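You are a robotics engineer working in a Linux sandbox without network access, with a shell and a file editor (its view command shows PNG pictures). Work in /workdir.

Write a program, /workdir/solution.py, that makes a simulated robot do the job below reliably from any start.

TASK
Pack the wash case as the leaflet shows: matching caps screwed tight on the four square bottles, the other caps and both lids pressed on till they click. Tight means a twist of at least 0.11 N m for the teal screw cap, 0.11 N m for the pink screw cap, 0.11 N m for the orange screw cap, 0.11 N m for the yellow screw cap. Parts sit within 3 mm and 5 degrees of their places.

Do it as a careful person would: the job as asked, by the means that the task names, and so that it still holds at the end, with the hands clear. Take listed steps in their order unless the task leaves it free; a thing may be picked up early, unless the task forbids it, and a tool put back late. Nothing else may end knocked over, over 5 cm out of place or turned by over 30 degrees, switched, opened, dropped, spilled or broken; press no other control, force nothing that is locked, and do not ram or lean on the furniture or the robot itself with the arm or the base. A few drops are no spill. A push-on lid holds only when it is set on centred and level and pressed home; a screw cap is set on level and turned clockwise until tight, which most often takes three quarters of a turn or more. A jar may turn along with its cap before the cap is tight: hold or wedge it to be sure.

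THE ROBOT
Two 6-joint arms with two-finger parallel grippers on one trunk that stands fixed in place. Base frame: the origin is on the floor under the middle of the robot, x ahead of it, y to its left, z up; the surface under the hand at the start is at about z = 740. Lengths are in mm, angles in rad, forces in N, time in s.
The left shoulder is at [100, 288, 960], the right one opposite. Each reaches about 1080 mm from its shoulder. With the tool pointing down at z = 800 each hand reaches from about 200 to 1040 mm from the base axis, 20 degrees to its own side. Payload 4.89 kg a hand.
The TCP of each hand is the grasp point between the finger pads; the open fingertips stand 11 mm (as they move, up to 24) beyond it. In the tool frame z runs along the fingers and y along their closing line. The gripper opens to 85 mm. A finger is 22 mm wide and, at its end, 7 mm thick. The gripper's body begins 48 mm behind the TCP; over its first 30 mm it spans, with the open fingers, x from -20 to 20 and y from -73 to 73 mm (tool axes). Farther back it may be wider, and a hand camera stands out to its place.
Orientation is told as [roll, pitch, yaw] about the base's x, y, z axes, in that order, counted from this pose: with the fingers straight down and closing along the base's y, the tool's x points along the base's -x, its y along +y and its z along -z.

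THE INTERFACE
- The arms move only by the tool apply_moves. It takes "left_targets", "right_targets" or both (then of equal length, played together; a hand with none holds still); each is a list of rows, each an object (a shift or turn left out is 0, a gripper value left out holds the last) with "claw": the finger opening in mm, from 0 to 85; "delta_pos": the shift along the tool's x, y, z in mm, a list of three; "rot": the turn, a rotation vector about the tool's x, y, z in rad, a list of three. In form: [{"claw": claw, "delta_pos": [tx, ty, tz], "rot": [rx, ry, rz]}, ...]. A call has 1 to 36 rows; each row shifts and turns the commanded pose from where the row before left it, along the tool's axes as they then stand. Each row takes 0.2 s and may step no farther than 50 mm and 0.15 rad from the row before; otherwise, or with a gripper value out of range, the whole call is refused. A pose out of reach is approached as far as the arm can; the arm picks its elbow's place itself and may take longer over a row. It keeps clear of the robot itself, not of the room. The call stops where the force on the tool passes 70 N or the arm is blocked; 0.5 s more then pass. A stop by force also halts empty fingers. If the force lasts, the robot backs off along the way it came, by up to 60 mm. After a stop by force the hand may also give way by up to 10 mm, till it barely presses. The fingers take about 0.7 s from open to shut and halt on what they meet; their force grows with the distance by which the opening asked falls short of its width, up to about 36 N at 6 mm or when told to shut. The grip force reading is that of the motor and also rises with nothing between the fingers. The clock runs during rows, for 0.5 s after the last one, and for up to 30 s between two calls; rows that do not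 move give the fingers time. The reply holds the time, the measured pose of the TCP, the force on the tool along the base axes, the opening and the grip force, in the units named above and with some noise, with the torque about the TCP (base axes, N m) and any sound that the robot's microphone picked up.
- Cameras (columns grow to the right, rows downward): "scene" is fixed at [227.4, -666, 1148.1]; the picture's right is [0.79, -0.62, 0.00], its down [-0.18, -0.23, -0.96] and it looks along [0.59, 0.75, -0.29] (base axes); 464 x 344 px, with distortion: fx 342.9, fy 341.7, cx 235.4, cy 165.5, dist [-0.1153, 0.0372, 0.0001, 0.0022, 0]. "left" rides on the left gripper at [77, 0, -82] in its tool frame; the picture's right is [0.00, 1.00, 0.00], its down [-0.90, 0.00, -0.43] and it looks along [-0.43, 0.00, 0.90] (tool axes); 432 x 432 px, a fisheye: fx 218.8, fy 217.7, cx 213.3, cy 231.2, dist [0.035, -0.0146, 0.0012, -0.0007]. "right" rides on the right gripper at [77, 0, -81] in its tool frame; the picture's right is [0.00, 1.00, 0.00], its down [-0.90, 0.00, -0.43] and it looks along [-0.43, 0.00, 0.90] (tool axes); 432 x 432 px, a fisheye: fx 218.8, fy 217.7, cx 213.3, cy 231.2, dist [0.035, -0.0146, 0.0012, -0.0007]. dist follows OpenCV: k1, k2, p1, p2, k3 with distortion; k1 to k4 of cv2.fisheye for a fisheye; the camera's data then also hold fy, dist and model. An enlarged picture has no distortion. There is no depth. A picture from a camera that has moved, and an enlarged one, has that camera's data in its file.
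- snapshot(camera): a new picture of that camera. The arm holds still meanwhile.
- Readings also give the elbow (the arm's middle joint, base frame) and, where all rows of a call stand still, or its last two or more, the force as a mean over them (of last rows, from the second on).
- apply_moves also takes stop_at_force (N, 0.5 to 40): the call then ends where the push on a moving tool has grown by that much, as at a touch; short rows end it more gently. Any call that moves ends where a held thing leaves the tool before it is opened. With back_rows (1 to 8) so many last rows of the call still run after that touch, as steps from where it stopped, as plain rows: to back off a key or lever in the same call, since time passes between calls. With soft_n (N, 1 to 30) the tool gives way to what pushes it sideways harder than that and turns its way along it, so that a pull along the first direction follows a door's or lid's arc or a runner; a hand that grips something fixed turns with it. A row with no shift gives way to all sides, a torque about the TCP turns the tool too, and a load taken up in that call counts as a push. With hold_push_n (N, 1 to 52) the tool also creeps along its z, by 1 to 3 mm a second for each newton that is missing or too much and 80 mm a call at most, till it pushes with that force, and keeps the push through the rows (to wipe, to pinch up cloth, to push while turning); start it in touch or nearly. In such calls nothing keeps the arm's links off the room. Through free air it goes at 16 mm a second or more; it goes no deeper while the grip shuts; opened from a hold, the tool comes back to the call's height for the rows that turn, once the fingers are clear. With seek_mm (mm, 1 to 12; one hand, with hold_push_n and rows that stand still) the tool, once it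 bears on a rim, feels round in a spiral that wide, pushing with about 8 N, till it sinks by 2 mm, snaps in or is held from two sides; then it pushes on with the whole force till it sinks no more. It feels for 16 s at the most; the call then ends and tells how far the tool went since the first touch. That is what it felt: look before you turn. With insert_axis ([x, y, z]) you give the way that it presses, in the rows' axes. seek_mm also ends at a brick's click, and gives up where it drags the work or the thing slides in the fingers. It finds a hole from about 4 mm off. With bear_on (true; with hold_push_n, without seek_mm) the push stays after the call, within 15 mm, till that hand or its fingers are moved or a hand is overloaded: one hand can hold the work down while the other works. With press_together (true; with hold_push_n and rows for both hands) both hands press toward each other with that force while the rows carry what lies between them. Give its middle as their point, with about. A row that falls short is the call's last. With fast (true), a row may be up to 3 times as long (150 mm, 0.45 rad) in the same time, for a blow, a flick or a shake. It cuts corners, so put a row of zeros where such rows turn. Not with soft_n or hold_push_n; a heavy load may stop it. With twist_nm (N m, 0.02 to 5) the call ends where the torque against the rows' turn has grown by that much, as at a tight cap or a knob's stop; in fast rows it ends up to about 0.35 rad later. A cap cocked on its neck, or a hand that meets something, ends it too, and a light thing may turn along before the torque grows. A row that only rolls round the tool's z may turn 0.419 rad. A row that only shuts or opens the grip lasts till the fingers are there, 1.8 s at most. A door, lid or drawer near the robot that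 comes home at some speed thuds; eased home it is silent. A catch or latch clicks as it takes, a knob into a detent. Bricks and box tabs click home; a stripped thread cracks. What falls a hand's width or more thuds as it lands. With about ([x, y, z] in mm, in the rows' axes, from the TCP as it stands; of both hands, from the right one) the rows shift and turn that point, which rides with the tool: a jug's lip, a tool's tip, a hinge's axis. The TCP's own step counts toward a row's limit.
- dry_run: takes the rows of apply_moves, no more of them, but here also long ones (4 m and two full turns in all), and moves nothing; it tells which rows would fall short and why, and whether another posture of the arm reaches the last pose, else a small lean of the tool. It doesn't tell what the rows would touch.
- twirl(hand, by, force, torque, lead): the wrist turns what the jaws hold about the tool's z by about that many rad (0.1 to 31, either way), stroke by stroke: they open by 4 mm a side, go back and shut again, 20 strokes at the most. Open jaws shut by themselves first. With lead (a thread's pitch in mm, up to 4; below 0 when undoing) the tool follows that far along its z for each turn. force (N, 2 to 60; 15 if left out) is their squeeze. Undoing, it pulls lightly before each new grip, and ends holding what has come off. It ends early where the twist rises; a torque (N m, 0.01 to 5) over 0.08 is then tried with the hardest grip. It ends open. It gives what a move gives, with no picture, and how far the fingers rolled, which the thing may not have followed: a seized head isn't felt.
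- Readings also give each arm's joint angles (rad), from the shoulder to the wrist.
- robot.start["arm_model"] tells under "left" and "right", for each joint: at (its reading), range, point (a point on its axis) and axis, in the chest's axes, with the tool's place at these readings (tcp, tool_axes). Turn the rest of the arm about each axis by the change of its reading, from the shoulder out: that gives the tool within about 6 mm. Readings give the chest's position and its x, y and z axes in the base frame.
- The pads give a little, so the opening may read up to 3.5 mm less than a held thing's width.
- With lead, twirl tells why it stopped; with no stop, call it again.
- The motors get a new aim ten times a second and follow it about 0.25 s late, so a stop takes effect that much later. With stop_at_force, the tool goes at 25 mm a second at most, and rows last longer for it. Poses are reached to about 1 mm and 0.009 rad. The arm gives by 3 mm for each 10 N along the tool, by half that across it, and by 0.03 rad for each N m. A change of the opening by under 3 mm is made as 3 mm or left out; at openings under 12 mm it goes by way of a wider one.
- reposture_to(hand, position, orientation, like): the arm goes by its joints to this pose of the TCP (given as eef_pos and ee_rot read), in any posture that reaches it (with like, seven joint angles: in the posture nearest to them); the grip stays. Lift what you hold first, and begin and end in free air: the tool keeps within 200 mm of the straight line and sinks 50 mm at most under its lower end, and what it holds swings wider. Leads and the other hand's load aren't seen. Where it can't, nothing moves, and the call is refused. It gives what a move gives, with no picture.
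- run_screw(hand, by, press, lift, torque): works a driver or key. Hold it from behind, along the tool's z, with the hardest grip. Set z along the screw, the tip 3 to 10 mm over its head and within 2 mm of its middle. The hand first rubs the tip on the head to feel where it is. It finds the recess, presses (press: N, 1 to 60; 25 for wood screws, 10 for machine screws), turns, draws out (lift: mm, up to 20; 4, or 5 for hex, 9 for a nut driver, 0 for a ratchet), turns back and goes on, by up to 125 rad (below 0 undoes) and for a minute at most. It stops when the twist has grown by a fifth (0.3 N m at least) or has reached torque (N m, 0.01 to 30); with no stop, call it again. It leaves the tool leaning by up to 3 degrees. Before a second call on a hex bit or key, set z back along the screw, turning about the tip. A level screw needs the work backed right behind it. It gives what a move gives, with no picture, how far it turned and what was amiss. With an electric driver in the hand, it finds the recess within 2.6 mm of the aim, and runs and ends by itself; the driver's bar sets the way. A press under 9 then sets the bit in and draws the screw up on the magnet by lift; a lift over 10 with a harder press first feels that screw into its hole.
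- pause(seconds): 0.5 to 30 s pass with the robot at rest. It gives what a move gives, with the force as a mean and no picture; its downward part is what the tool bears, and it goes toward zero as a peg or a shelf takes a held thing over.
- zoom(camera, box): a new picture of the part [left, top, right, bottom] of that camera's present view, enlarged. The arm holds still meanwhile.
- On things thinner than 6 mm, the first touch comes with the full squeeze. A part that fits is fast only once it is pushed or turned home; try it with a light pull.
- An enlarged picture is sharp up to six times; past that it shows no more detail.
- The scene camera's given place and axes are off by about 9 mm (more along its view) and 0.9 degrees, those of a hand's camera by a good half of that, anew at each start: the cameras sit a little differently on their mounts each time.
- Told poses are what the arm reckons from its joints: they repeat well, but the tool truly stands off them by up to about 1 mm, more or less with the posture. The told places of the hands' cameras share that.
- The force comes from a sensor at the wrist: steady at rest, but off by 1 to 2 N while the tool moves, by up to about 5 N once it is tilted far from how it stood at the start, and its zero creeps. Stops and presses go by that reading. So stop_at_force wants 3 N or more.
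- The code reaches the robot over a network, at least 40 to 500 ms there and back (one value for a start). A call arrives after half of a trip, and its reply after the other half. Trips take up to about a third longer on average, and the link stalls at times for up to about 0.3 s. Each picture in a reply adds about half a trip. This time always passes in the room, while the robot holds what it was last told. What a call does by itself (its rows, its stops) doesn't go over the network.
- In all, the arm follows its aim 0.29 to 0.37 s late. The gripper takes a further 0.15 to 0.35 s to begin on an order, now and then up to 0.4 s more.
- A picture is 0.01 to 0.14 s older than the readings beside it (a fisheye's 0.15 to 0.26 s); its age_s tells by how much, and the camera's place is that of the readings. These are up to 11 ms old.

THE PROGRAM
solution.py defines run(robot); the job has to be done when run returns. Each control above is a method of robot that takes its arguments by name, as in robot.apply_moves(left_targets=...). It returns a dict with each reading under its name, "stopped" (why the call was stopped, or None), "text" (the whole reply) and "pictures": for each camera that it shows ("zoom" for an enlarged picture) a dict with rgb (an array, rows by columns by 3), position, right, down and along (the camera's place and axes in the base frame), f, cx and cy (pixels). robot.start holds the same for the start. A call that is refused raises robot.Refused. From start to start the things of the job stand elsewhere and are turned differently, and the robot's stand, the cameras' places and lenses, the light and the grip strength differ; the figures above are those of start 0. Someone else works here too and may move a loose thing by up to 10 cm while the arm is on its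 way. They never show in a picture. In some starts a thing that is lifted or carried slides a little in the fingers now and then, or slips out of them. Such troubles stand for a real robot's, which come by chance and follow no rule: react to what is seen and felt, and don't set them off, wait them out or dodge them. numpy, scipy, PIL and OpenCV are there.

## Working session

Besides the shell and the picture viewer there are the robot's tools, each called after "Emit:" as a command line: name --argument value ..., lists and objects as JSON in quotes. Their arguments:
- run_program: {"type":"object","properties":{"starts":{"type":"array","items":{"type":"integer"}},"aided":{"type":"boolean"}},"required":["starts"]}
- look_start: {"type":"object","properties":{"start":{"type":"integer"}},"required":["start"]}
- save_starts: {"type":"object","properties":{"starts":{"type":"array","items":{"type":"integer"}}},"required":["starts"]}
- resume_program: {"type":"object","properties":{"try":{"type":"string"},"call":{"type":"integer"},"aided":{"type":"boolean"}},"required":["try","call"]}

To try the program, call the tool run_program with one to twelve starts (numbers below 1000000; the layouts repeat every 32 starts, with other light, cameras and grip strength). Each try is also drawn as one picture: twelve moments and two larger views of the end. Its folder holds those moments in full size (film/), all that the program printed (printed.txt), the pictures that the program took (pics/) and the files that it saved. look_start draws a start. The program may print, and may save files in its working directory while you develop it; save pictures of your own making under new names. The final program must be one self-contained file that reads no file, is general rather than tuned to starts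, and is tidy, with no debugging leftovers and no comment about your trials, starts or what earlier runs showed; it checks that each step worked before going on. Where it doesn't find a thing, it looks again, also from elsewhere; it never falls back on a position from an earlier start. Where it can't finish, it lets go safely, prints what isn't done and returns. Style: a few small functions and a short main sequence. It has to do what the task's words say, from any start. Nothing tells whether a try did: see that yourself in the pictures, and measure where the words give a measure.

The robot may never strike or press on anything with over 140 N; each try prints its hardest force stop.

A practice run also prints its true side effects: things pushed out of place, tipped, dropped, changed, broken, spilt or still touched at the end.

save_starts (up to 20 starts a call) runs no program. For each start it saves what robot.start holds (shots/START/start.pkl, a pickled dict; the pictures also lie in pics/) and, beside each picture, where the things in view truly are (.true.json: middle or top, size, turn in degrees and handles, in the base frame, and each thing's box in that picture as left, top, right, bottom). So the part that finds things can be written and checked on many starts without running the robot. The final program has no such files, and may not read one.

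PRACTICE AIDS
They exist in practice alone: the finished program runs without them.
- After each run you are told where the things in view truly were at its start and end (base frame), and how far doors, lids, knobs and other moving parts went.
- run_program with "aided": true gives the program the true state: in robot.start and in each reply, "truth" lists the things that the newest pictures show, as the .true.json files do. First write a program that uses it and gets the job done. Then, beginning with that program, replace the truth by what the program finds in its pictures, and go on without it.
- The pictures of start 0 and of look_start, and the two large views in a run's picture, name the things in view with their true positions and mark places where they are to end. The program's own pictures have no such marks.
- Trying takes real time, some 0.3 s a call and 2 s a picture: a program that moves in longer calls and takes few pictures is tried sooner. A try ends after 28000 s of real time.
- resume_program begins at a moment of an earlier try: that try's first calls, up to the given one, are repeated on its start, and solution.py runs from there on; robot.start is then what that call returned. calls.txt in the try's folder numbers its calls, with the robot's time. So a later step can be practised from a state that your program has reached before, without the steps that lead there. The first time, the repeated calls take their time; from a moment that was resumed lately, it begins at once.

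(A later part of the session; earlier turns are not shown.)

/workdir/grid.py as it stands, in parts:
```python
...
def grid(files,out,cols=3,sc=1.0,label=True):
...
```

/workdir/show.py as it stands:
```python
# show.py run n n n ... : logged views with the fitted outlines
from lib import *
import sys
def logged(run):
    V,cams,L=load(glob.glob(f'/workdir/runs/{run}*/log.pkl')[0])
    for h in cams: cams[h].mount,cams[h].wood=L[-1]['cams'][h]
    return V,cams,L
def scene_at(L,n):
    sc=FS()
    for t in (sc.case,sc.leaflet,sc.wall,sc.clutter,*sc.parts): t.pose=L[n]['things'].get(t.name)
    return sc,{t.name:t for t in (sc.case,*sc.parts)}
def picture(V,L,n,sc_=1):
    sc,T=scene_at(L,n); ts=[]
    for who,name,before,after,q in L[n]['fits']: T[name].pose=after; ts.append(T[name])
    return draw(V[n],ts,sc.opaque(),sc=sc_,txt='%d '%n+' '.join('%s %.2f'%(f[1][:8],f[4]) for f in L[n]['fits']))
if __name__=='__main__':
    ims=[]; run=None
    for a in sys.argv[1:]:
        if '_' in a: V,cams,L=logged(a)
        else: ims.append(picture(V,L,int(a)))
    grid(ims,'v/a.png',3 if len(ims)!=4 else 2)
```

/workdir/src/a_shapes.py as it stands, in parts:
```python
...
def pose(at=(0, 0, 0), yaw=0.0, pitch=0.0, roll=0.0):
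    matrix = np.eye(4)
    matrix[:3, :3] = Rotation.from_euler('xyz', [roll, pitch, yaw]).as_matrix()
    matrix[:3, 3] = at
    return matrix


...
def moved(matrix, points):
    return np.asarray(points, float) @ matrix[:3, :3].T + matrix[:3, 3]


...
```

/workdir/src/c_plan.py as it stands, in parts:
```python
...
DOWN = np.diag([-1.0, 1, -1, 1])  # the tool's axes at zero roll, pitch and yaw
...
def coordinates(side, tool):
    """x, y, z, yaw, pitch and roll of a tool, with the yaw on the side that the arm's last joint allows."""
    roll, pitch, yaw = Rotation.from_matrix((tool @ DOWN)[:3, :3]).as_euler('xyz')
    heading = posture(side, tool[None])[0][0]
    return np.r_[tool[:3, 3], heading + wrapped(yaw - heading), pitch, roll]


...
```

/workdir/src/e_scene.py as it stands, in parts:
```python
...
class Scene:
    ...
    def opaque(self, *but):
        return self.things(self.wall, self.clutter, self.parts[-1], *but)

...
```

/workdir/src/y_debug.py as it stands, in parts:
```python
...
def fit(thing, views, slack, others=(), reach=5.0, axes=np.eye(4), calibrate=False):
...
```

```bash
cd /workdir/runs/017_start102 && grep -n "mounts" log.txt | head -1; n=$(grep -n "TROUBLE" log.txt | head -1 | cut -d: -f1); sed -n $((n-14)),$((n+26))p log.txt | cut -c1-200
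```

```text
8:  74    mounts [array([-4.18,  4.86,  5.16,  3.7 , -3.98, -0.24]), array([ 5.34,  2.08,  0.96, -0.03, -3.14, -3.86])]
 901 == pack spray bottle
 901  - choose_grip spray bottle
 901    grip left [ 0.    0.   54.17] fingers [ 0.  0. -1.] yaw [-0.  0. -0.]
 907    FIT look_at spray bottle #87 q=0.46 d [0.48 0.39 0.  ] deg [-0.01 -0.01  0.  ] at [720.4 309.3 777.3]
 910    FIT look_at spray bottle #88 q=0.46 d [ 0.08 -0.2   0.  ] deg [-0.02 -0.    0.  ] at [720.5 309.1 777.3]
 914    FIT look_at_grip spray bottle #89 q=0.56 d [ 0.06  0.04 -0.01] deg [-0.02 -0.01 -0.  ] at [720.5 309.1 777.3]
 922    FIT look_in_hand spray bottle #90 q=0.71 d [ 0.  0. -0.] deg [-0. -0. -0.] at [ 651.4 -101.3  896.4]
 922    FIT look_in_hand spray bottle #90 q=0.71 d [-0.04  0.    0.1 ] deg [-0.   -0.47  0.  ] at [ 651.5 -101.4  896.3]
 922    FIT look_at_case wash case #90 q=0.94 d [-1.2  -1.54 -0.01] deg [-0.    0.    0.05] at [619.5  -4.8 754. ]
 927    FIT look_in_hand spray bottle #91 q=0.72 d [ 0.  0. -0.] deg [-0.01 -0.    0.  ] at [ 654.3 -101.7  827.1]
 927    FIT look_in_hand spray bottle #91 q=0.73 d [ 0.09  0.02 -0.01] deg [ 0.01 -0.35  0.  ] at [ 654.2 -101.6  827.1]
 927    FIT look_at_case wash case #91 q=0.96 d [ 0.32  0.61 -0.01] deg [0.  0.  0.1] at [619.8  -4.2 754. ]
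 936    insert>feel t=824.0 l [ 653.7 -101.2  800. ] w 27.5 F [-0.1  0.   0.6] Mz 0.01 | stopped in row 14 (left hand): the force on the tool changed by as much as was asked; the commanded pose now li
 940    FIT offset_from_home spray bottle #92 q=0.57 d [ 0.17 -0.75  3.48] deg [ 1.29  0.36 -0.  ] at [ 654.  -102.2  786.8]
 940 !! TROUBLE spray bottle it does not sit in its place
 940  - let_go
 940 == survey
 971    FIT find_case wash case #96 q=0.71 d [ 3.7   0.28 -0.01] deg [-0.01 -0.    1.21] at [619.7  -3.7 753.9]
 972    mounts [array([-4.18,  4.86,  5.16,  3.7 , -3.98, -0.24]), array([ 5.34,  2.08,  0.96, -0.03, -3.14, -3.86])]
 972    found [('spray bottle', [653, -101, 787]), ('soap case', [763, 47, 769]), ('lip balm', [918, 172, 771]), ('green tube cap', [944, 275, 751]), ('white pot lid', [803, 118, 747]), ('purple spray
 972 == pack spray bottle
 972  - lies_at_home spray bottle
 978    FIT offset_from_home spray bottle #103 q=0.60 d [0.12 0.12 0.74] deg [0.34 0.   0.  ] at [ 653.9 -100.9  784. ]
 978  - choose_grip spray bottle
 978    grip left [ 0.    0.   54.18] fingers [ 0.  0. -1.] yaw [-0.76  0.    0.  ]
 984    FIT look_at spray bottle #104 q=0.54 d [ 1.44 -2.4   0.  ] deg [ 0. -0. -0.] at [ 655.3 -103.3  784. ]
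 988    FIT look_at spray bottle #105 q=0.42 d [ 0.35 -0.37  0.01] deg [-0.  0. -0.] at [ 655.7 -103.7  784. ]
 993    FIT look_at_grip spray bottle #106 q=0.32 d [-2.81 -0.01 -0.01] deg [ 0.   -0.01  0.  ] at [ 653.6 -101.7  784. ]
 997    FIT offset_from_home spray bottle #107 q=0.58 d [-0.14 -1.28  4.51] deg [ 1.54  0.76 -0.  ] at [ 653.6 -102.3  787.8]
 997 !! TROUBLE spray bottle it does not sit in its place
 997  - let_go
 997 == survey
1028    FIT find_case wash case #111 q=0.73 d [-0.15 -0.13 -0.01] deg [-0.01 -0.    1.25] at [619.8  -4.1 753.9]
1030    mounts [array([-4.18,  4.86,  5.16,  3.7 , -3.98, -0.24]), array([ 5.34,  2.08,  0.96, -0.03, -3.14, -3.86])]
1030    found [('spray bottle', [653, -101, 788]), ('soap case', [763, 47, 769]), ('lip balm', [919, 172, 771]), ('green tube cap', [944, 275, 751]), ('white pot lid', [803, 118, 747]), ('purple spray
1030 == pack spray bottle
1030  - lies_at_home spray bottle
1037    FIT offset_from_home spray bottle #118 q=0.60 d [0.03 0.67 0.1 ] deg [ 0.24 -0.15  0.  ] at [ 654.  -100.7  783.4]
1037  - choose_grip spray bottle
1037    grip left [ 0.    0.   54.18] fingers [ 0.  0. -1.] yaw [-0.76  0.    0.  ]
1043    FIT look_at spray bottle #119 q=0.48 d [ 1.15 -2.91  0.01] deg [ 0. -0. -0.] at [ 655.2 -103.6  783.4]
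```

```bash
cd /workdir/runs; for s in 016_start100 017_start102 017_start104 017_start105 017_start106; do echo "=== $s"; n=$(grep -n "== pack clear lid" $s/log.txt | head -1 | cut -d: -f1); sed -n "$n,\$p" $s/log.txt | cut -c1-175 | head -24; done
```

```text
=== 016_start100
1207 == pack clear lid
1207  - choose_grip clear lid
1207    grip right [  0.    0.  119.8] fingers [ 0.  0. -1.] yaw [-0.02 -0.   -0.  ]
1213    FIT look_at clear lid #133 q=0.92 d [-1.11 -0.15  0.01] deg [-0.    0.    0.04] at [ 748.3 -315.7  798.1]
1215    FIT look_at clear lid #134 q=0.92 d [-0.02  0.28  0.  ] deg [-0.    0.    0.07] at [ 748.3 -315.4  798.1]
1219    FIT look_at_grip clear lid #135 q=0.92 d [ 0.17  0.01 -0.  ] deg [-0.01  0.01  0.01] at [ 748.4 -314.9  798.1]
1226    FIT look_in_hand clear lid #136 q=0.96 d [0.03 0.   0.58] deg [ 0.   0.5 -0. ] at [673.3 -67.  917.4]
1226    FIT look_at_case wash case #136 q=0.48 d [ 1.43 -0.21 -0.  ] deg [-0.   -0.    0.06] at [675.6 -67.  754.1]
1229    FIT look_in_hand clear lid #137 q=0.94 d [ 0.17 -0.01  0.36] deg [-0.01  0.47 -0.  ] at [675.5 -67.1 920.2]
1229    FIT look_at_case wash case #137 q=0.38 d [ 0.06  0.46 -0.  ] deg [-0.    0.    0.02] at [675.6 -66.5 754.1]
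1241    insert>feel t=1124.1 r [677.1 -67.  879.2] w 16.0 F [-0.6  0.5  0.9] Mz 0.02 | stopped in row 36 (right hand): the force on the tool changed by as much as was asked; t
1246    _run_code>press t=1126.4 r [677.1 -66.9 879.1] w 16.0 F [-1.9 -0.4  8.6] Mz 0.02 | 
1252    _run_code>press t=1128.7 r [677.3 -66.9 879. ] w 16.0 F [-3.8 -1.1 16.9] Mz 0.0 | 
1257    _run_code>press t=1131.1 r [676.8 -66.9 877.7] w 16.0 F [-8.7 -3.6 28. ] Mz -0.01 | heard: snap
1263    FIT offset_from_home clear lid #138 q=0.90 d [-0.31  0.19 -2.22] deg [-0.02  0.48  0.41] at [675.4 -66.3 816. ]
1263  - let_go
1268 END
=== 017_start102
1377 == pack clear lid
1377  - choose_grip clear lid
1377    grip right [  0.    0.  119.8] fingers [ 0.  0. -1.] yaw [ 0.17 -0.   -0.  ]
1380    FIT look_at clear lid #162 q=0.96 d [-0.77  1.05  0.01] deg [-0.    0.   -0.23] at [ 830.9 -311.9  798.1]
1383    FIT look_at clear lid #163 q=0.97 d [ 0.34 -0.28  0.  ] deg [-0.    0.    0.09] at [ 831.2 -312.1  798.1]
1387    FIT look_at_grip clear lid #164 q=0.71 d [ 0.23  0.08 -0.01] deg [-0.1   0.01 -0.03] at [ 831.4 -312.3  798.1]
1395    FIT look_in_hand clear lid #165 q=0.90 d [-0. -0. -0.] deg [-0.   -0.02 -0.01] at [620.7  -2.1 917.4]
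1395    FIT look_in_hand clear lid #165 q=0.98 d [-0.07  0.02  1.16] deg [0.02 0.56 0.01] at [620.7  -2.1 916.2]
1395    FIT look_at_case wash case #165 q=0.51 d [ 0.27 -0.72 -0.  ] deg [ 0.   -0.   -0.03] at [620.9  -3.5 753.9]
1398    FIT look_in_hand clear lid #166 q=0.67 d [-0.  0. -0.] deg [-0.   -0.06 -0.02] at [621.7  -3.  920.3]
1398    FIT look_in_hand clear lid #166 q=0.85 d [-0.14  0.04  1.04] deg [0.05 0.41 0.02] at [621.6  -2.8 919.2]
1398    FIT look_at_case wash case #166 q=0.45 d [-0.15 -0.13 -0.  ] deg [-0.   -0.    0.03] at [620.7  -3.6 753.9]
1413    insert>feel t=1256.4 r [620.2  -4.3 878.9] w 16.0 F [ 0.1 -0.4 -1.4] Mz 0.02 | 
1416    insert>feel t=1257.8 r [620.4  -4.1 878.8] w 16.0 F [-0.1 -0.3  3.5] Mz 0.02 | 
1421    insert>move t=1260.1 r [620.3  -4.4 973. ] w 16.0 F [ 0.3  0.1 -2.3] Mz 0.0 | 
1423    FIT look_in_hand clear lid #167 q=0.90 d [-0. -0. -0.] deg [ 0.   -0.05 -0.02] at [622.3  -3.  920.6]
1423    FIT look_in_hand clear lid #167 q=1.00 d [-0.03  0.03  0.11] deg [ 0.04 -0.05  0.03] at [622.3  -3.  920.5]
1423    FIT look_at_case wash case #167 q=0.45 d [-0.06 -0.09 -0.  ] deg [-0.   -0.    0.01] at [620.7  -3.7 753.9]
1437    insert>feel t=1272.7 r [620.7  -4.5 878.7] w 16.0 F [ 0.3  0.4 -1.4] Mz 0.02 | 
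1440    insert>feel t=1274.0 r [620.8  -4.4 878.7] w 16.0 F [-0.6 -0.2  3.7] Mz 0.02 | 
1444    insert>move t=1276.4 r [621.2  -4.8 973.1] w 16.0 F [ 0.5  0.5 -2.8] Mz 0.01 | 
1447    FIT look_in_hand clear lid #168 q=0.85 d [-0. -0. -0.] deg [ 0.   -0.05 -0.02] at [621.4  -3.5 920.2]
1447    FIT look_in_hand clear lid #168 q=0.94 d [-0.02  0.03  0.09] deg [ 0.03 -0.01  0.02] at [621.3  -3.5 920.1]
1447    FIT look_at_case wash case #168 q=0.45 d [-0.12  0.06 -0.  ] deg [-0. -0.  0.] at [620.6  -3.6 753.9]
=== 017_start104
1685 == pack clear lid
1685  - choose_grip clear lid
1685    grip right [  0.    0.  119.8] fingers [ 0.  0. -1.] yaw [ 0.43  0.   -0.  ]
1691    FIT look_at clear lid #168 q=0.66 d [-2.55 -2.82  0.04] deg [-0.   -0.    0.18] at [ 736.1 -205.2  798.1]
1693    FIT look_at clear lid #169 q=0.62 d [-0.33  0.51  0.04] deg [ 0.   -0.    0.02] at [ 735.7 -204.6  798.2]
1698    FIT look_at_grip clear lid #170 q=0.06 d [ 0.61 -0.    0.  ] deg [ 0. -0.  0.] at [ 736.2 -204.3  798.2]
1698 !! TROUBLE clear lid it is not to be seen in the fingers
1698  - let_go
1701 == survey
1731    FIT find_case wash case #174 q=0.68 d [ 0.22  0.39 -0.01] deg [-0.   -0.   -1.87] at [732.2  76.4 753.9]
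1733    mounts [array([-4.5 ,  1.02, -0.58, -6.62,  1.67,  2.35]), array([0., 0., 0., 0., 0., 0.])]
1733    found [('clear lid', [739, -205, 798])] case [732.22  76.39 753.94]
1733 == pack clear lid
1733  - choose_grip clear lid
1733    grip right [  0.    0.  119.8] fingers [ 0.  0. -1.] yaw [ 0.44 -0.    0.  ]
1740    FIT look_at clear lid #183 q=0.64 d [-2.42 -2.63  0.04] deg [-0.   -0.    0.48] at [ 737.  -207.2  798.2]
1743    FIT look_at clear lid #184 q=0.66 d [-0.25  0.13  0.04] deg [ 0.   -0.    0.05] at [ 736.7 -207.1  798.3]
1748    FIT look_at_grip clear lid #185 q=0.06 d [ 0.7 -0.   0. ] deg [ 0.  0. -0.] at [ 737.6 -207.2  798.3]
1748 !! TROUBLE clear lid it is not to be seen in the fingers
1748  - let_go
1750 == survey
1785    FIT find_case wash case #189 q=0.69 d [ 0.31  0.49 -0.01] deg [ 0.   -0.   -1.87] at [732.3  76.5 753.9]
1787    mounts [array([-4.5 ,  1.02, -0.58, -6.62,  1.67,  2.35]), array([0., 0., 0., 0., 0., 0.])]
1787    found [('clear lid', [741, -208, 798])] case [732.31  76.49 753.94]
=== 017_start105
1383 == pack clear lid
1383  - choose_grip clear lid
1383    grip right [  0.    0.  119.8] fingers [ 0.  0. -1.] yaw [ 0.01  0.   -0.  ]
1389    FIT look_at clear lid #126 q=0.97 d [-0.19  0.44  0.01] deg [-0.    0.01 -0.02] at [ 673.2 -318.9  798.1]
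1392    FIT look_at clear lid #127 q=0.95 d [0.   0.2  0.01] deg [-0.    0.    0.03] at [ 673.2 -318.7  798.1]
1397    FIT look_at_grip clear lid #128 q=0.96 d [ 0.06 -0.05 -0.  ] deg [0.06 0.01 0.  ] at [ 673.3 -319.2  798.1]
1406    FIT look_in_hand clear lid #129 q=0.94 d [-0. -0. -0.] deg [ 0.01 -0.01 -0.  ] at [517.6 -28.6 919.3]
1406    FIT look_in_hand clear lid #129 q=0.98 d [ 0.05 -0.    0.82] deg [-0.01  0.59  0.  ] at [517.6 -28.6 918.5]
1406    FIT look_at_case wash case #129 q=0.47 d [-0.99 -1.15 -0.  ] deg [-0.   -0.    0.01] at [517.7 -28.3 754. ]
1409    FIT look_in_hand clear lid #130 q=0.87 d [-0. -0. -0.] deg [ 0.02 -0.02 -0.01] at [518.  -28.1 920.2]
1409    FIT look_in_hand clear lid #130 q=0.94 d [ 0.21 -0.01  0.65] deg [-0.01  0.69  0.  ] at [517.9 -27.9 919.6]
1409    FIT look_at_case wash case #130 q=0.40 d [-0.46 -0.44 -0.  ] deg [ 0.    0.   -0.05] at [517.3 -28.7 754. ]
1425    insert>feel t=1169.2 r [518.2 -29.2 887.9] w 16.0 F [ 0.6 -0.9 -1.4] Mz 0.01 | stopped in row 35 (right hand): the force on the tool changed by as much as was asked; t
1437    set_in>insert t=1173.7 r [517.9 -27.4 879. ] w 16.0 F [0.9 0.3 1.2] Mz 0.0 | the right tool went since the first touch: [-0.4, 1.8, -8.7] stopped in row 4 (right hand)
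1441    insert>feel t=1175.2 r [517.9 -27.3 879. ] w 16.0 F [ 1.2  0.  -0.5] Mz 0.0 | stopped in row 4 (right hand): the force on the tool changed by as much as was asked; the
1447    _run_code>press t=1177.7 r [518.1 -27.  878.9] w 16.0 F [0.2 0.6 9. ] Mz 0.01 | 
1453    _run_code>press t=1180.2 r [517.9 -27.1 878. ] w 16.0 F [-2.3 -2.5 16.5] Mz 0.03 | heard: snap
1459    FIT offset_from_home clear lid #131 q=0.88 d [-0.19  0.46 -0.25] deg [-0.03  0.48 -0.2 ] at [517.2 -28.2 815.9]
1459  - let_go
1463 END
=== 017_start106
1737 == pack clear lid
1737  - choose_grip clear lid
1737    grip right [  0.    0.  119.8] fingers [ 0.  0. -1.] yaw [-0.15 -0.   -0.  ]
1740    FIT look_at clear lid #180 q=0.89 d [-1.04  0.22  0.01] deg [-0.    0.   -0.07] at [ 587.9 -313.9  798.1]
1743    FIT look_at clear lid #181 q=0.89 d [0.05 0.41 0.01] deg [-0.    0.   -0.01] at [ 588.  -313.4  798.1]
1749    FIT look_at_grip clear lid #182 q=0.82 d [ 0.03  0.07 -0.01] deg [-0.09  0.01 -0.02] at [ 588.  -313.4  798.1]
1760    FIT look_in_hand clear lid #183 q=0.86 d [-0. -0. -0.] deg [-0.   -0.02 -0.  ] at [667.3  19.1 918.3]
1760    FIT look_in_hand clear lid #183 q=0.97 d [0.06 0.01 1.09] deg [0.01 0.45 0.  ] at [667.3  19.  917.2]
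1760    FIT look_at_case wash case #183 q=0.50 d [ 0.3  -0.06 -0.  ] deg [ 0.  -0.  -0.2] at [667.8  18.5 753.9]
1763    FIT look_in_hand clear lid #184 q=0.99 d [-0.  0.  0.] deg [-0.   -0.03 -0.01] at [667.1  18.2 920.8]
1763    FIT look_in_hand clear lid #184 q=1.00 d [ 0.15  0.02 -0.19] deg [0.02 0.14 0.01] at [667.1  18.  921. ]
1763    FIT look_at_case wash case #184 q=0.43 d [-0.48  0.07  0.  ] deg [-0.   -0.    0.15] at [667.3  18.5 753.9]
1781    insert>feel t=1621.0 r [667.4  17.7 879. ] w 15.9 F [-0.9 -0.2  1. ] Mz 0.02 | 
1785    insert>feel t=1622.7 r [667.4  17.6 878.9] w 15.9 F [-0.9 -0.4  4.4] Mz 0.03 | 
1790    insert>move t=1625.4 r [667.6  17.6 972.7] w 15.9 F [-0.3  0.9 -1.7] Mz 0.02 | 
1793    FIT look_in_hand clear lid #185 q=0.99 d [-0.  0.  0.] deg [-0.   -0.03 -0.01] at [668.1  18.4 920.1]
1793    FIT look_in_hand clear lid #185 q=0.99 d [ 0.17  0.02 -0.14] deg [0.02 0.16 0.01] at [668.1  18.3 920.2]
1793    FIT look_at_case wash case #185 q=0.43 d [ 0.09 -0.18 -0.  ] deg [-0.   -0.   -0.02] at [667.4  18.4 753.9]
1808    insert>feel t=1640.2 r [667.4  17.  879. ] w 15.9 F [-0.4 -0.2  0. ] Mz 0.01 | 
1812    insert>feel t=1641.9 r [667.5  17.1 878.9] w 15.9 F [-0.4 -0.2  4.4] Mz 0.03 | 
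1817    insert>move t=1644.6 r [667.7  17.1 973.1] w 15.9 F [ 0.1  0.3 -2.4] Mz 0.0 | 
1820    FIT look_in_hand clear lid #186 q=0.99 d [-0.  0.  0.] deg [-0.   -0.02 -0.01] at [668.3  18.  919.9]
1820    FIT look_in_hand clear lid #186 q=0.99 d [ 0.18  0.02 -0.18] deg [0.02 0.17 0.01] at [668.3  17.8 920.1]
1820    FIT look_at_case wash case #186 q=0.45 d [ 0.03  0.04 -0.  ] deg [-0.   -0.   -0.01] at [667.4  18.4 753.9]
```

```bash
cd /workdir/runs; echo == 103; sed -n 1,16p 017_start103/log.txt | cut -c1-170; n=$(grep -n "TROUBLE shower" 017_start103/log.txt | head -1 | cut -d: -f1); sed -n $((n-3)),$((n))p 017_start103/log.txt | cut -c1-170;  n=$(grep -n "TROUBLE teal" 017_start103/log.txt | head -1 | cut -d: -f1); sed -n $((n-12)),$((n+8))p 017_start103/log.txt | cut -c1-170; echo == 106;  n=$(grep -n "TROUBLE lotion" 017_start106/log.txt | head -1 | cut -d: -f1); sed -n $((n-22)),$((n-10))p 017_start106/log.txt | cut -c1-170; n=$(grep -n "TROUBLE green" 017_start106/log.txt | head -1 | cut -d: -f1); sed -n $((n-8)),$((n+10))p 017_start106/log.txt | cut -c1-170; grep -m1 found 017_start106/log.txt | grep -o "('green tube cap[^)]*)"
```

```text
== 103
   0  - let_go
   0 == survey
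  28    FIT find_case wash case #3 q=0.46 d [-1.79  0.3  -0.07] deg [-0.   -0.   -1.63] at [662.2   8.3 753.9]
  47    FIT calibrate wash case #12 q=0.97 d [-5.25 -6.36 -0.04] deg [-0.01 -0.01 -0.25] at [657.    1.9 753.8]
  47    FIT calibrate wash case #15 q=0.49 d [ 0.    0.01 -0.  ] deg [-0.01 -0.01 -0.01] at [657.    1.9 753.8]
  47 !! TROUBLE survey the left camera could not be calibrated
  47  - let_go
  49 == survey
  77    FIT find_case wash case #19 q=0.59 d [-0.56  1.02  0.02] deg [-0.   -0.   -2.13] at [659.4  73.  754. ]
  95    mounts [array([ -0.06,   5.12, -10.25,   0.59,   0.68,   0.22]), array([0., 0., 0., 0., 0., 0.])]
  95    found [('shampoo bottle', [758, 389, 776]), ('conditioner bottle', [428, 134, 776]), ('shower gel bottle', [457, 246, 776]), ('lotion bottle', [682, 433, 776]), (
  95 == pack shampoo bottle
  95  - choose_grip shampoo bottle
  95    grip left [ 0.   0.  55.6] fingers [ 0.  0. -1.] yaw [-0.46 -0.   -0.  ]
 105    FIT look_at shampoo bottle #26 q=0.56 d [-0.53 -0.38  0.  ] deg [ 0.    0.   -6.33] at [757.3 388.2 776.1]
 108    FIT look_at shampoo bottle #27 q=0.57 d [-0.14  0.24 -0.  ] deg [ 0.   -0.    0.02] at [757.1 388.4 776.1]
 232    set_in>insert t=237.5 l [688.4  47.3 801.4] w 32.7 F [5.1 1.8 4.6] Mz -0.07 | the left tool went since the first touch: [-3.6, 1.0, -0.3]
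 234    insert>feel t=238.8 l [688.3  47.2 801.4] w 32.7 F [0.3 0.6 0.7] Mz -0.02 | stopped in row 3 (left hand): the force on the tool changed by as much as was asked; t
 237    FIT offset_from_home shower gel bottle #43 q=0.55 d [-3.17 -0.39 -0.72] deg [ 0.51 -2.74  1.43] at [689.5  46.4 781.4]
 237 !! TROUBLE shower gel bottle it does not sit in its place
 380    FIT look_at teal screw cap #70 q=0.69 d [ 0.23 -0.27 -0.  ] deg [-0. -0. -0.] at [690.2 289.7 749. ]
 385    FIT look_at teal screw cap #71 q=0.57 d [-0.56 -0.44 -0.01] deg [ 0. -0. -0.] at [689.7 289.3 749. ]
 389    FIT look_at_grip teal screw cap #72 q=0.47 d [ 0.2  -0.01 -0.  ] deg [ 0. -0. -0.] at [689.9 288.9 749. ]
 398    FIT look_in_hand teal screw cap #73 q=0.67 d [-0. -0. -0.] deg [-0. -0.  0.] at [673.7 160.9 868.4]
 398    FIT look_in_hand teal screw cap #73 q=0.70 d [-0.08 -0.    0.31] deg [-0.  -0.5  0. ] at [673.7 160.9 868. ]
 398    FIT look_at_case wash case #73 q=0.91 d [-1.52 -0.24 -0.  ] deg [-0.   -0.   -0.08] at [653.2  71.8 754. ]
 402    FIT look_in_hand teal screw cap #74 q=0.72 d [-0.  0. -0.] deg [ 0. -0.  0.] at [672.6 161.5 849.7]
 402    FIT look_in_hand teal screw cap #74 q=0.72 d [-0.01 -0.    0.22] deg [-0.   -0.23 -0.  ] at [672.6 161.5 849.5]
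 402    FIT look_at_case wash case #74 q=0.96 d [-0.14 -0.28  0.  ] deg [-0.   -0.   -0.14] at [653.   71.5 754. ]
 409    insert>feel t=412.3 l [671.7 161.4 844.9] w 25.5 F [-0.6  0.2  0.6] Mz 0.0 | stopped in row 5 (left hand): the force on the tool changed by as much as was asked; 
 431    _run_code>screw t=433.7 l [672.  161.6 842.4] w 0.0 F [-0.5  0.4  0. ] Mz 0.01 | fingers rolled: 1.92 strokes: 2 stopped: the grip shut on nothing
 433    lower>feel t=434.8 l [672.1 161.6 842.1] w 0.0 F [-0.4  0.2 -0.6] Mz 0.01 | stopped in row 2 (left hand): the force on the tool changed by as much as was asked; t
 433 !! TROUBLE teal screw cap something is in the way
 433  - let_go
 437 == survey
 470    FIT find_case wash case #78 q=0.47 d [ 2.1  -0.02  0.01] deg [-0.    0.   -3.17] at [654.1  72.  754. ]
 471    FIT agreement teal screw cap #79 q=0.28 d [-2.26 -3.93 -0.  ] deg [-0.  0. -0.] at [669.8 157.3 827. ]
 471    FIT agreement cream pot #80 q=0.35 d [-0.38  0.11  0.  ] deg [ 0.  0. -0.] at [776.8  83.  762.1]
 471    FIT agreement white pot lid #78 q=0.50 d [ 0.04  0.2  -0.  ] deg [ 0.  0. -0.] at [ 807.9 -110.9  747.5]
 474    mounts [array([ -0.06,   5.12, -10.25,   0.59,   0.68,   0.22]), array([0., 0., 0., 0., 0., 0.])]
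 474    found [('teal screw cap', None), ('pink screw cap', [533, -36, 749]), ('orange screw cap', [831, -15, 749]), ('yellow screw cap', [773, 7, 749]), ('toothbrush', [
== 106
 216    grip left [-3.52  0.   57.64] fingers [ 0.26 -0.   -0.97] yaw [-1.75  0.26 -0.  ]
 220    FIT look_at lotion bottle #40 q=0.93 d [0.77 1.16 0.  ] deg [0.01 0.01 0.62] at [771.6 440.8 776.1]
 224    FIT look_at lotion bottle #41 q=0.93 d [0.02 0.17 0.  ] deg [0.01 0.01 0.02] at [771.6 441.  776.1]
 230    FIT look_at_grip lotion bottle #42 q=0.68 d [-0.16  0.02 -0.02] deg [-0.01  0.   -0.  ] at [772.  441.1 776.1]
 242    FIT look_in_hand lotion bottle #43 q=0.74 d [-0. -0. -0.] deg [-0.  0. -0.] at [696.1 -69.4 893.7]
 242    FIT look_in_hand lotion bottle #43 q=0.86 d [-0.56 -0.    1.39] deg [-0.01  0.49 -0.  ] at [696.1 -69.2 892.2]
 242    FIT look_at_case wash case #43 q=0.99 d [ 0.77  0.32 -0.  ] deg [ 0.   -0.    0.01] at [667.   17.8 753.9]
 248    FIT look_in_hand lotion bottle #44 q=0.68 d [-0.  0. -0.] deg [ 0.    0.01 -0.  ] at [693.5 -69.8 826.3]
 248    FIT look_in_hand lotion bottle #44 q=0.93 d [-1.05 -0.04  1.29] deg [-0.01  0.4  -0.  ] at [693.5 -69.1 824.8]
 248    FIT look_at_case wash case #44 q=0.95 d [-0.21  0.04  0.01] deg [-0.  0. -0.] at [666.8  17.9 753.9]
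 258    insert>feel t=295.4 l [695.6 -67.7 804.3] w 32.9 F [-1.3 -1.8  1.4] Mz 0.07 | 
 262    insert>move t=297.8 l [695.5 -67.4 842.5] w 32.9 F [ 0.8  0.4 -1.8] Mz 0.0 | 
 265    FIT look_in_hand lotion bottle #45 q=0.85 d [ 0.  0. -0.] deg [0.   0.01 0.  ] at [694.1 -68.6 825.6]
1314  - set_aside
1321    FIT look_in_hand green tube cap #125 q=0.96 d [-0.  0. -0.] deg [ 0. -0. -0.] at [423.5 -52.6 871. ]
1321    FIT look_in_hand green tube cap #125 q=0.98 d [0.12 0.04 0.21] deg [-0.   -0.89 -0.  ] at [423.4 -52.6 870.7]
1331    set_aside>feel t=1186.2 r [422.7 -52.5 767. ] w 22.6 F [-0.6  1.   1.5] Mz 0.0 | stopped in row 8 (right hand): the force on the tool changed by as much as was as
1334  - choose_grip green tube cap
1334    grip left [16.12  0.03 39.12] fingers [-0.71 -0.   -0.71] yaw [ 0.53 -0.79 -0.  ]
1340    FIT look_at green tube cap #126 q=1.00 d [-1.16 -0.21  0.03] deg [ 0.   -0.   -0.42] at [422.1 -52.3 751. ]
1346    FIT look_at green tube cap #127 q=0.00 d [0. 0. 0.] deg [0. 0. 0.] at [422.1 -52.3 751. ]
1346 !! TROUBLE green tube cap it is not where it was seen
1346  - let_go
1348 == survey
1384    FIT find_case wash case #131 q=0.59 d [ 2.54 -1.79 -0.01] deg [ 0.   -0.   -2.69] at [666.5  18.2 753.9]
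1386    mounts [array([-2.47, -1.17, -8.21, -1.38, -3.17, -0.88]), array([ 4.45,  1.06,  0.52, -5.32,  9.13,  2.84])]
1386    found [('green tube cap', [414, -123, 751]), ('white pot lid', [815, 45, 747]), ('purple spray cap', [539, -83, 753]), ('clear lid', [589, -314, 798])] case [666.
1386 == pack green tube cap
1386  - lies_at_home green tube cap
1391    FIT offset_from_home green tube cap #138 q=0.12 d [-0.09  0.7  -2.42] deg [1.79 0.26 0.  ] at [634.   10.4 813.7]
1391  - find_open_end green tube cap
1394    FIT look_at green tube cap #139 q=0.94 d [-2.4   0.59  0.  ] deg [-0.   -0.   -0.86] at [ 411.6 -122.1  751. ]
('green tube cap', [735, -169, 751])
```

```bash
cd /workdir; python3 show.py 017_start102 92 107 87 017_start101 220 017_start105 130 017_start104 10; grep -c "set_in>insert" runs/017_*/log.txt; grep -h "set_in>insert" runs/017_start10[1256]/log.txt | sed 's/.*t=/t=/' | cut -c1-140
```

```text
runs/017_start101/log.txt:6
runs/017_start102/log.txt:2
runs/017_start103/log.txt:2
runs/017_start104/log.txt:5
runs/017_start105/log.txt:4
runs/017_start106/log.txt:2
t=676.6 r [792.6 -98.7 802. ] w 32.8 F [-1.4 -0.3  1.2] Mz -0.01 | the right tool went since the first touch: [-2.6, -0.4, 0.0] stopped in r
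t=692.9 r [792.8 -98.7 801.6] w 32.8 F [-1.1 -0.1  1.7] Mz 0.01 | the right tool went since the first touch: [-1.1, 0.5, -20.2] stopped in r
t=1342.9 l [724.3  33.3 796.1] w 37.7 F [-1.8  2.4 -0.3] Mz -0.04 | the left tool went since the first touch: [-3.0, -0.4, 0.1] stopped in r
t=1393.9 l [724.5  86.4 800.1] w 28.0 F [0.9 0.8 1.4] Mz 0.04 | the left tool went since the first touch: [-0.2, -1.3, 0.1] stopped in row 4
t=1834.4 l [725.7  88.1 830.6] w 27.6 F [0.4 0.9 1.5] Mz 0.03 | the left tool went since the first touch: [0.3, 0.3, -5.7] stopped in row 4 
t=1898.5 r [756.2 -14.3 879.8] w 16.0 F [1.1 0.9 1.7] Mz 0.02 | the right tool went since the first touch: [-3.3, -3.5, -0.2] stopped in row
t=222.0 l [589.3  25.1 801.7] w 32.6 F [0.1 0.3 0. ] Mz 0.0 | the left tool went since the first touch: [-2.2, 3.6, 0.2] stopped in row 4 (l
t=1213.3 r [654.9 -99.8 830.6] w 27.5 F [0.2 0.3 0.7] Mz 0.0 | the right tool went since the first touch: [0.3, 1.1, -5.1] stopped in row 4 
t=1015.3 l [538.3  -1.5 832.5] w 21.7 F [-0.5  3.   9.3] Mz 0.02 | the left tool went since the first touch: [-0.5, -2.0, 0.2]
t=1076.0 l [567.6 -42.8 809.1] w 39.1 F [-1.9  0.8  8. ] Mz 0.02 | the left tool went since the first touch: [-2.5, -0.9, -0.3]
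t=1121.7 l [601.9 -88.5 830.8] w 27.7 F [-0.1 -0.2  1.9] Mz 0.02 | the left tool went since the first touch: [-0.3, 0.3, -5.7] stopped in ro
t=1173.7 r [517.9 -27.4 879. ] w 16.0 F [0.9 0.3 1.2] Mz 0.0 | the right tool went since the first touch: [-0.4, 1.8, -8.7] stopped in row 4
t=1134.8 l [631.6 -31.7 805.5] w 18.9 F [-0.4  0.7  1.8] Mz 0.01 | the left tool went since the first touch: [0.6, -2.2, -22.0] stopped in r
t=1566.5 r [641.1 117.9 830.8] w 27.8 F [-0.1  0.2  2.1] Mz 0.02 | the right tool went since the first touch: [0.4, -0.4, -5.8] stopped in r
```

View /workdir/v/a.png

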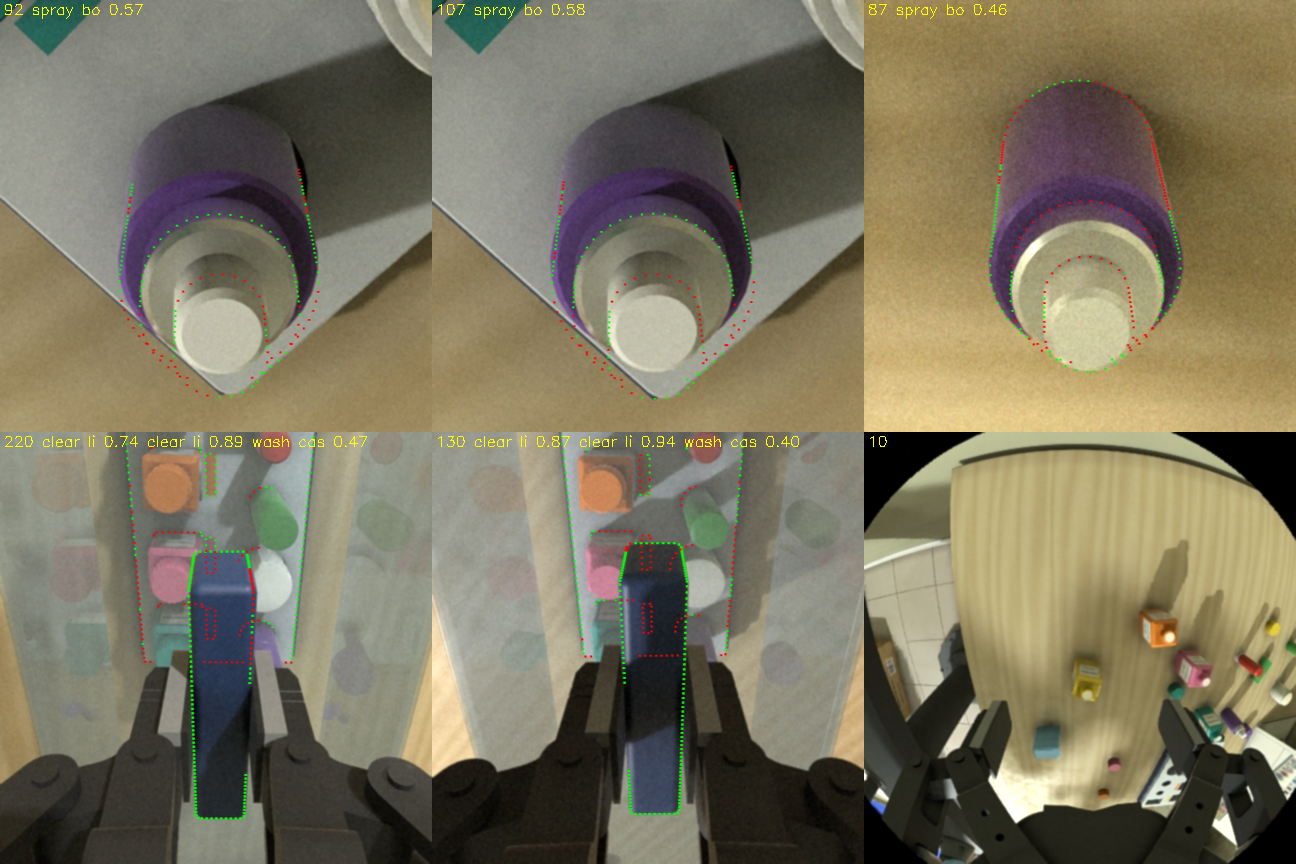

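```bash
cd /workdir; cat > t18.py <<'E'
from show import *
for run in sys.argv[1:]:
    V,cams,L=logged(run); print(run,{h:np.r_[c.mount[:3,3],1000*Rotation.from_matrix(c.mount[:3,:3]).as_rotvec()].round(1).tolist() for h,c in cams.items()})
    for n,e in enumerate(L[:-1]):
        for who,name,before,after,q in e['fits']:
            if who=='look_at_grip' and ('bottle' in name and 'spray' not in name or 'clear' in name or 'soap' in name):
                sc,T=scene_at(L,n); p=T[name]; p.pose=after; c=p.centre; tool=V[n].gripper.pose
                q2=fit(p,[V[n]],(2,2,4,.001,.001,.02),sc.opaque(p),2,tool)
                print('  ',e['hand'][0],name[:10].ljust(10),'q %.2f %.2f'%(q,q2),((p.centre-c)@tool[:3,:3]).round(2),'yaw mrad %.1f'%(1000*Rotation.from_matrix(p.pose[:3,:3]@after[:3,:3].T).as_rotvec()@tool[:3,2]),'w',e['width'])
E
python3 t18.py 016_start100 017_start101 017_start102 017_start105 017_start106
```

```text
016_start100 {'left': [4.9, -4.2, 9.9, 2.8, -2.8, -1.0], 'right': [2.3, 2.0, 13.0, 3.5, -6.9, -4.5]}
   l shampoo bo q 0.51 0.56 [-1.91 -0.74  2.1 ] yaw mrad -10.8 w 32.8
   l conditione q 0.63 0.76 [-2.26 -0.69  2.02] yaw mrad -11.5 w 32.8
   l shower gel q 0.51 0.65 [-2.23 -0.66  2.19] yaw mrad -0.6 w 32.8
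   r lotion bot q 0.64 0.82 [-2.06  0.15  2.  ] yaw mrad -0.1 w 32.4
   l soap case  q 1.00 1.00 [-0.15  0.17  0.21] yaw mrad 0.6 w 26.1
   r clear lid  q 0.92 0.93 [-0.18  0.    0.44] yaw mrad -2.4 w 16.0
017_start101 {'left': [1.7, 6.3, 2.4, -8.1, 8.6, 4.1], 'right': [-0.3, 0.2, -1.8, -1.0, -3.9, -2.5]}
   l shampoo bo q 0.56 0.71 [-1.78  0.48  1.91] yaw mrad 0.1 w 32.8
   l shampoo bo q 0.55 0.66 [-1.6   0.01  2.74] yaw mrad -4.1 w 32.8
   l shampoo bo q 0.33 0.69 [-1.79  0.22  2.7 ] yaw mrad -5.4 w 32.8
   l conditione q 0.32 0.54 [-1.82 -0.46  2.46] yaw mrad -6.1 w 32.8
   l shower gel q 0.60 0.75 [-1.78  0.53  2.04] yaw mrad 0.2 w 32.8
   l lotion bot q 0.77 0.86 [-1.29  0.26  1.64] yaw mrad -4.5 w 32.8
   r lotion bot q 0.60 0.82 [-2.09 -0.22  2.43] yaw mrad 8.0 w 32.8
   l soap case  q 0.87 0.85 [-0.16 -0.34  0.18] yaw mrad 2.9 w 26.0
   r clear lid  q 0.74 0.95 [-0.    0.44  0.32] yaw mrad 5.5 w 16.0
017_start102 {'left': [-4.2, 4.9, 5.2, 3.7, -4.0, -0.2], 'right': [5.3, 2.1, 1.0, -0.0, -3.1, -3.9]}
   l shampoo bo q 0.43 0.68 [-3.02 -0.63  2.86] yaw mrad -10.0 w 32.6
   l conditione q 0.43 0.51 [-1.52  0.65  1.78] yaw mrad -13.4 w 32.6
   l shower gel q 0.60 0.95 [-1.55  0.93  1.86] yaw mrad 1.1 w 32.6
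   r lotion bot q 0.68 0.81 [-1.57 -0.02  1.84] yaw mrad 6.7 w 32.6
   l soap case  q 0.92 0.93 [-0.09  0.01  0.13] yaw mrad 1.3 w 25.9
   r clear lid  q 0.71 0.95 [-0.03  0.44  0.59] yaw mrad 5.7 w 16.0
017_start105 {'left': [-2.5, -2.6, 1.1, -1.5, 4.5, 3.2], 'right': [0.9, 1.4, 7.6, 3.6, 6.6, 2.9]}
   l shampoo bo q 0.70 0.79 [-0.67  0.16  1.68] yaw mrad -7.3 w 32.7
   l conditione q 0.61 0.89 [-1.   -0.48  1.48] yaw mrad 11.7 w 32.7
   l shower gel q 0.59 0.82 [-1.51  0.77  1.4 ] yaw mrad 6.7 w 32.7
   l lotion bot q 0.57 0.65 [-1.74 -0.25  2.06] yaw mrad 1.7 w 32.7
   l soap case  q 0.91 0.97 [-0.02  0.22 -0.13] yaw mrad 6.9 w 25.8
   r clear lid  q 0.96 0.99 [-0.11 -0.14  0.51] yaw mrad 1.0 w 16.0
017_start106 {'left': [-2.5, -1.2, -8.2, -1.4, -3.2, -0.9], 'right': [4.5, 1.1, 0.5, -5.3, 9.1, 2.8]}
   l shampoo bo q 0.46 0.65 [-0.97  1.08  1.56] yaw mrad 6.6 w 32.9
   l conditione q 0.58 0.82 [-1.39  0.99  1.66] yaw mrad 7.7 w 32.9
   l shower gel q 0.71 0.76 [-2.34  0.58  2.35] yaw mrad 10.0 w 32.9
   l lotion bot q 0.68 0.81 [-1.67 -0.41  1.81] yaw mrad 5.9 w 32.9
   l lotion bot q 0.60 0.72 [-1.88  1.1   2.03] yaw mrad 3.5 w 32.9
   l soap case  q 0.90 0.93 [-0.06 -0.31  0.07] yaw mrad 1.7 w 25.9
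   r clear lid  q 0.82 0.91 [-0.17  0.22  0.93] yaw mrad -0.8 w 15.9
```

```bash
cd /workdir; cat > t19.py <<'E'
from show import *
ims=[]
for run,name,who in [('017_start102','shower gel bottle','look_at_grip'),('017_start106','conditioner bottle','look_at'),]:
    V,cams,L=logged(run)
    n=[n for n,e in enumerate(L[:-1]) for f in e['fits'] if f[0]==who and f[1]==name][-1]
    im=picture(V,L,n,2)[:,100:750]; ims.append(im)
cv2.imwrite('v/a.png',np.hstack(ims))
E
python3 t19.py
```

```text
(no output)
```

View /workdir/v/a.png

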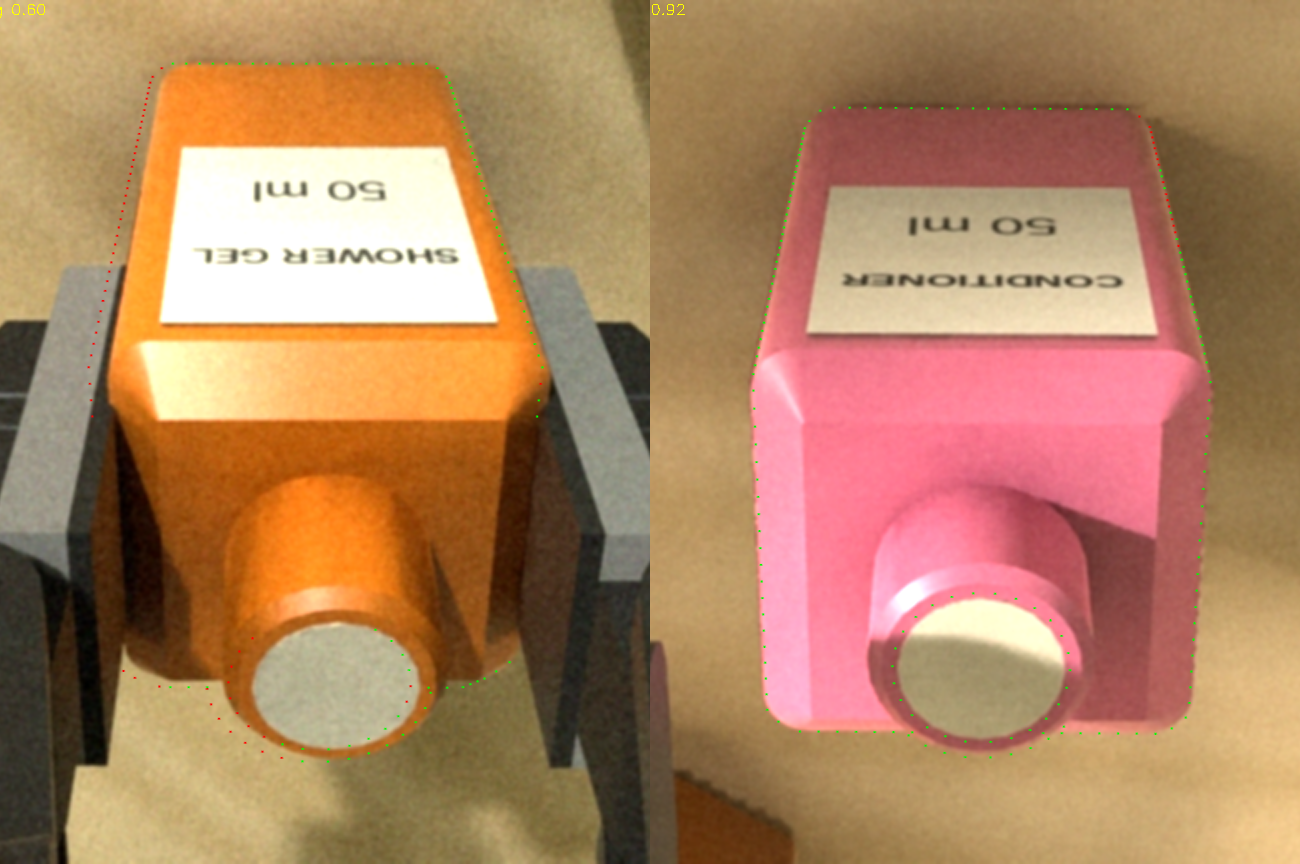

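```bash
cd /workdir; cat > t18.py <<'E'
from show import *
from collections import defaultdict
R=defaultdict(list)
for run in sys.argv[1:]:
    V,cams,L=logged(run)
    for n,e in enumerate(L[:-1]):
        for who,name,before,after,q in e['fits']:
            if who=='look_at_grip':
                sc,T=scene_at(L,n); p=T[name]; p.pose=after; tool=V[n].gripper.pose
                level=pose(yaw=coordinates(e['hand'],tool)[3])@DOWN
                q1=fit(p,[V[n]],(1,1,.05,.001,.001,.01),sc.opaque(p),2,level); c=p.centre
                y=((c-moved(after,p.middle))@level[:3,:3])[1]; yaw=1000*Rotation.from_matrix(p.pose[:3,:3]@after[:3,:3].T).as_rotvec()[2]
                q2=fit(p,[V[n]],(2,2,4,.001,.001,.02),sc.opaque(p),2,level)
                key='square' if p.repeats==4 else 'screw' if p.fixing=='screw' else name+(' lying' if abs(after[2,2])<.5 else '')
                R[key].append([q1,q2,*((p.centre-c)@level[:3,:3])[[0,2]],y,yaw,e['width']])
print('q1 q2 dx dz | y yaw width')
for k,r in R.items(): print(k[:20].ljust(20),len(r),np.mean(r,0).round(2),np.std(r,0).round(2))
E
python3 t18.py 016_start100 017_start101 017_start102 017_start105 017_start106
```

```text
q1 q2 dx dz | y yaw width
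square               24 [ 0.63  0.74 -1.45  2.04  0.18 -0.76 32.75] [0.13 0.11 0.5  0.39 0.55 2.9  0.12]
screw                25 [ 0.65  0.73 -1.45  1.75  0.19 -0.03 25.68] [0.15 0.16 0.72 0.96 0.36 0.25 0.2 ]
toothbrush           5 [ 0.88  0.88 -0.37  0.66  0.09 -0.   21.68] [0.05 0.06 0.22 0.37 0.56 0.14 0.21]
cream pot            5 [ 0.6   0.61 -0.47  0.64 -0.21 -0.57 37.52] [0.04 0.06 0.37 0.45 0.41 0.84 0.36]
spray bottle         7 [ 0.59  0.59 -0.46  0.55  0.01  0.06 27.79] [0.05 0.05 0.34 0.38 0.37 0.36 0.26]
soap case            5 [ 0.93  0.94 -0.06  0.09 -0.02 -1.1  25.94] [0.05 0.05 0.07 0.11 0.24 1.51 0.1 ]
lip balm             5 [ 0.87  0.9  -0.84  1.47  0.32  0.   18.78] [0.08 0.07 0.12 0.22 0.68 0.22 0.12]
green tube cap lying 9 [ 0.9   0.91  0.05 -0.51  0.12 -1.9  22.31] [0.06 0.07 0.52 0.46 0.42 6.55 0.25]
green tube cap       7 [ 0.87  0.88  0.19 -0.24  0.02  0.04 21.8 ] [0.07 0.07 0.62 0.57 0.38 0.11 0.27]
white pot lid        6 [ 0.71  0.72 -0.65  0.95  0.18  0.07 39.17] [0.04 0.03 0.23 0.3  0.65 0.24 0.32]
purple spray cap     6 [ 0.87  0.86 -0.57  0.75  0.19  0.16 27.73] [0.03 0.03 0.21 0.23 0.6  0.13 0.19]
clear lid            5 [ 0.91  0.95 -0.15  0.55  0.22 -1.52 15.98] [0.06 0.02 0.07 0.2  0.25 2.8  0.04]
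```

```bash
cd /workdir; cat > t19.py <<'E'
from show import *
ims=[]; V,cams,L=logged(sys.argv[1])
for name in sys.argv[3:]:
    n=[n for n,e in enumerate(L[:-1]) for f in e['fits'] if f[0]==sys.argv[2] and name in f[1]][-1]
    ims.append(picture(V,L,n,1))
grid(ims,'v/a.png',3)
E
python3 t19.py 017_start105 look_at "teal screw" tooth "cream pot" "spray bottle" "lip" "green tube" "white pot" "spray cap" soap
```

```text
(no output)
```

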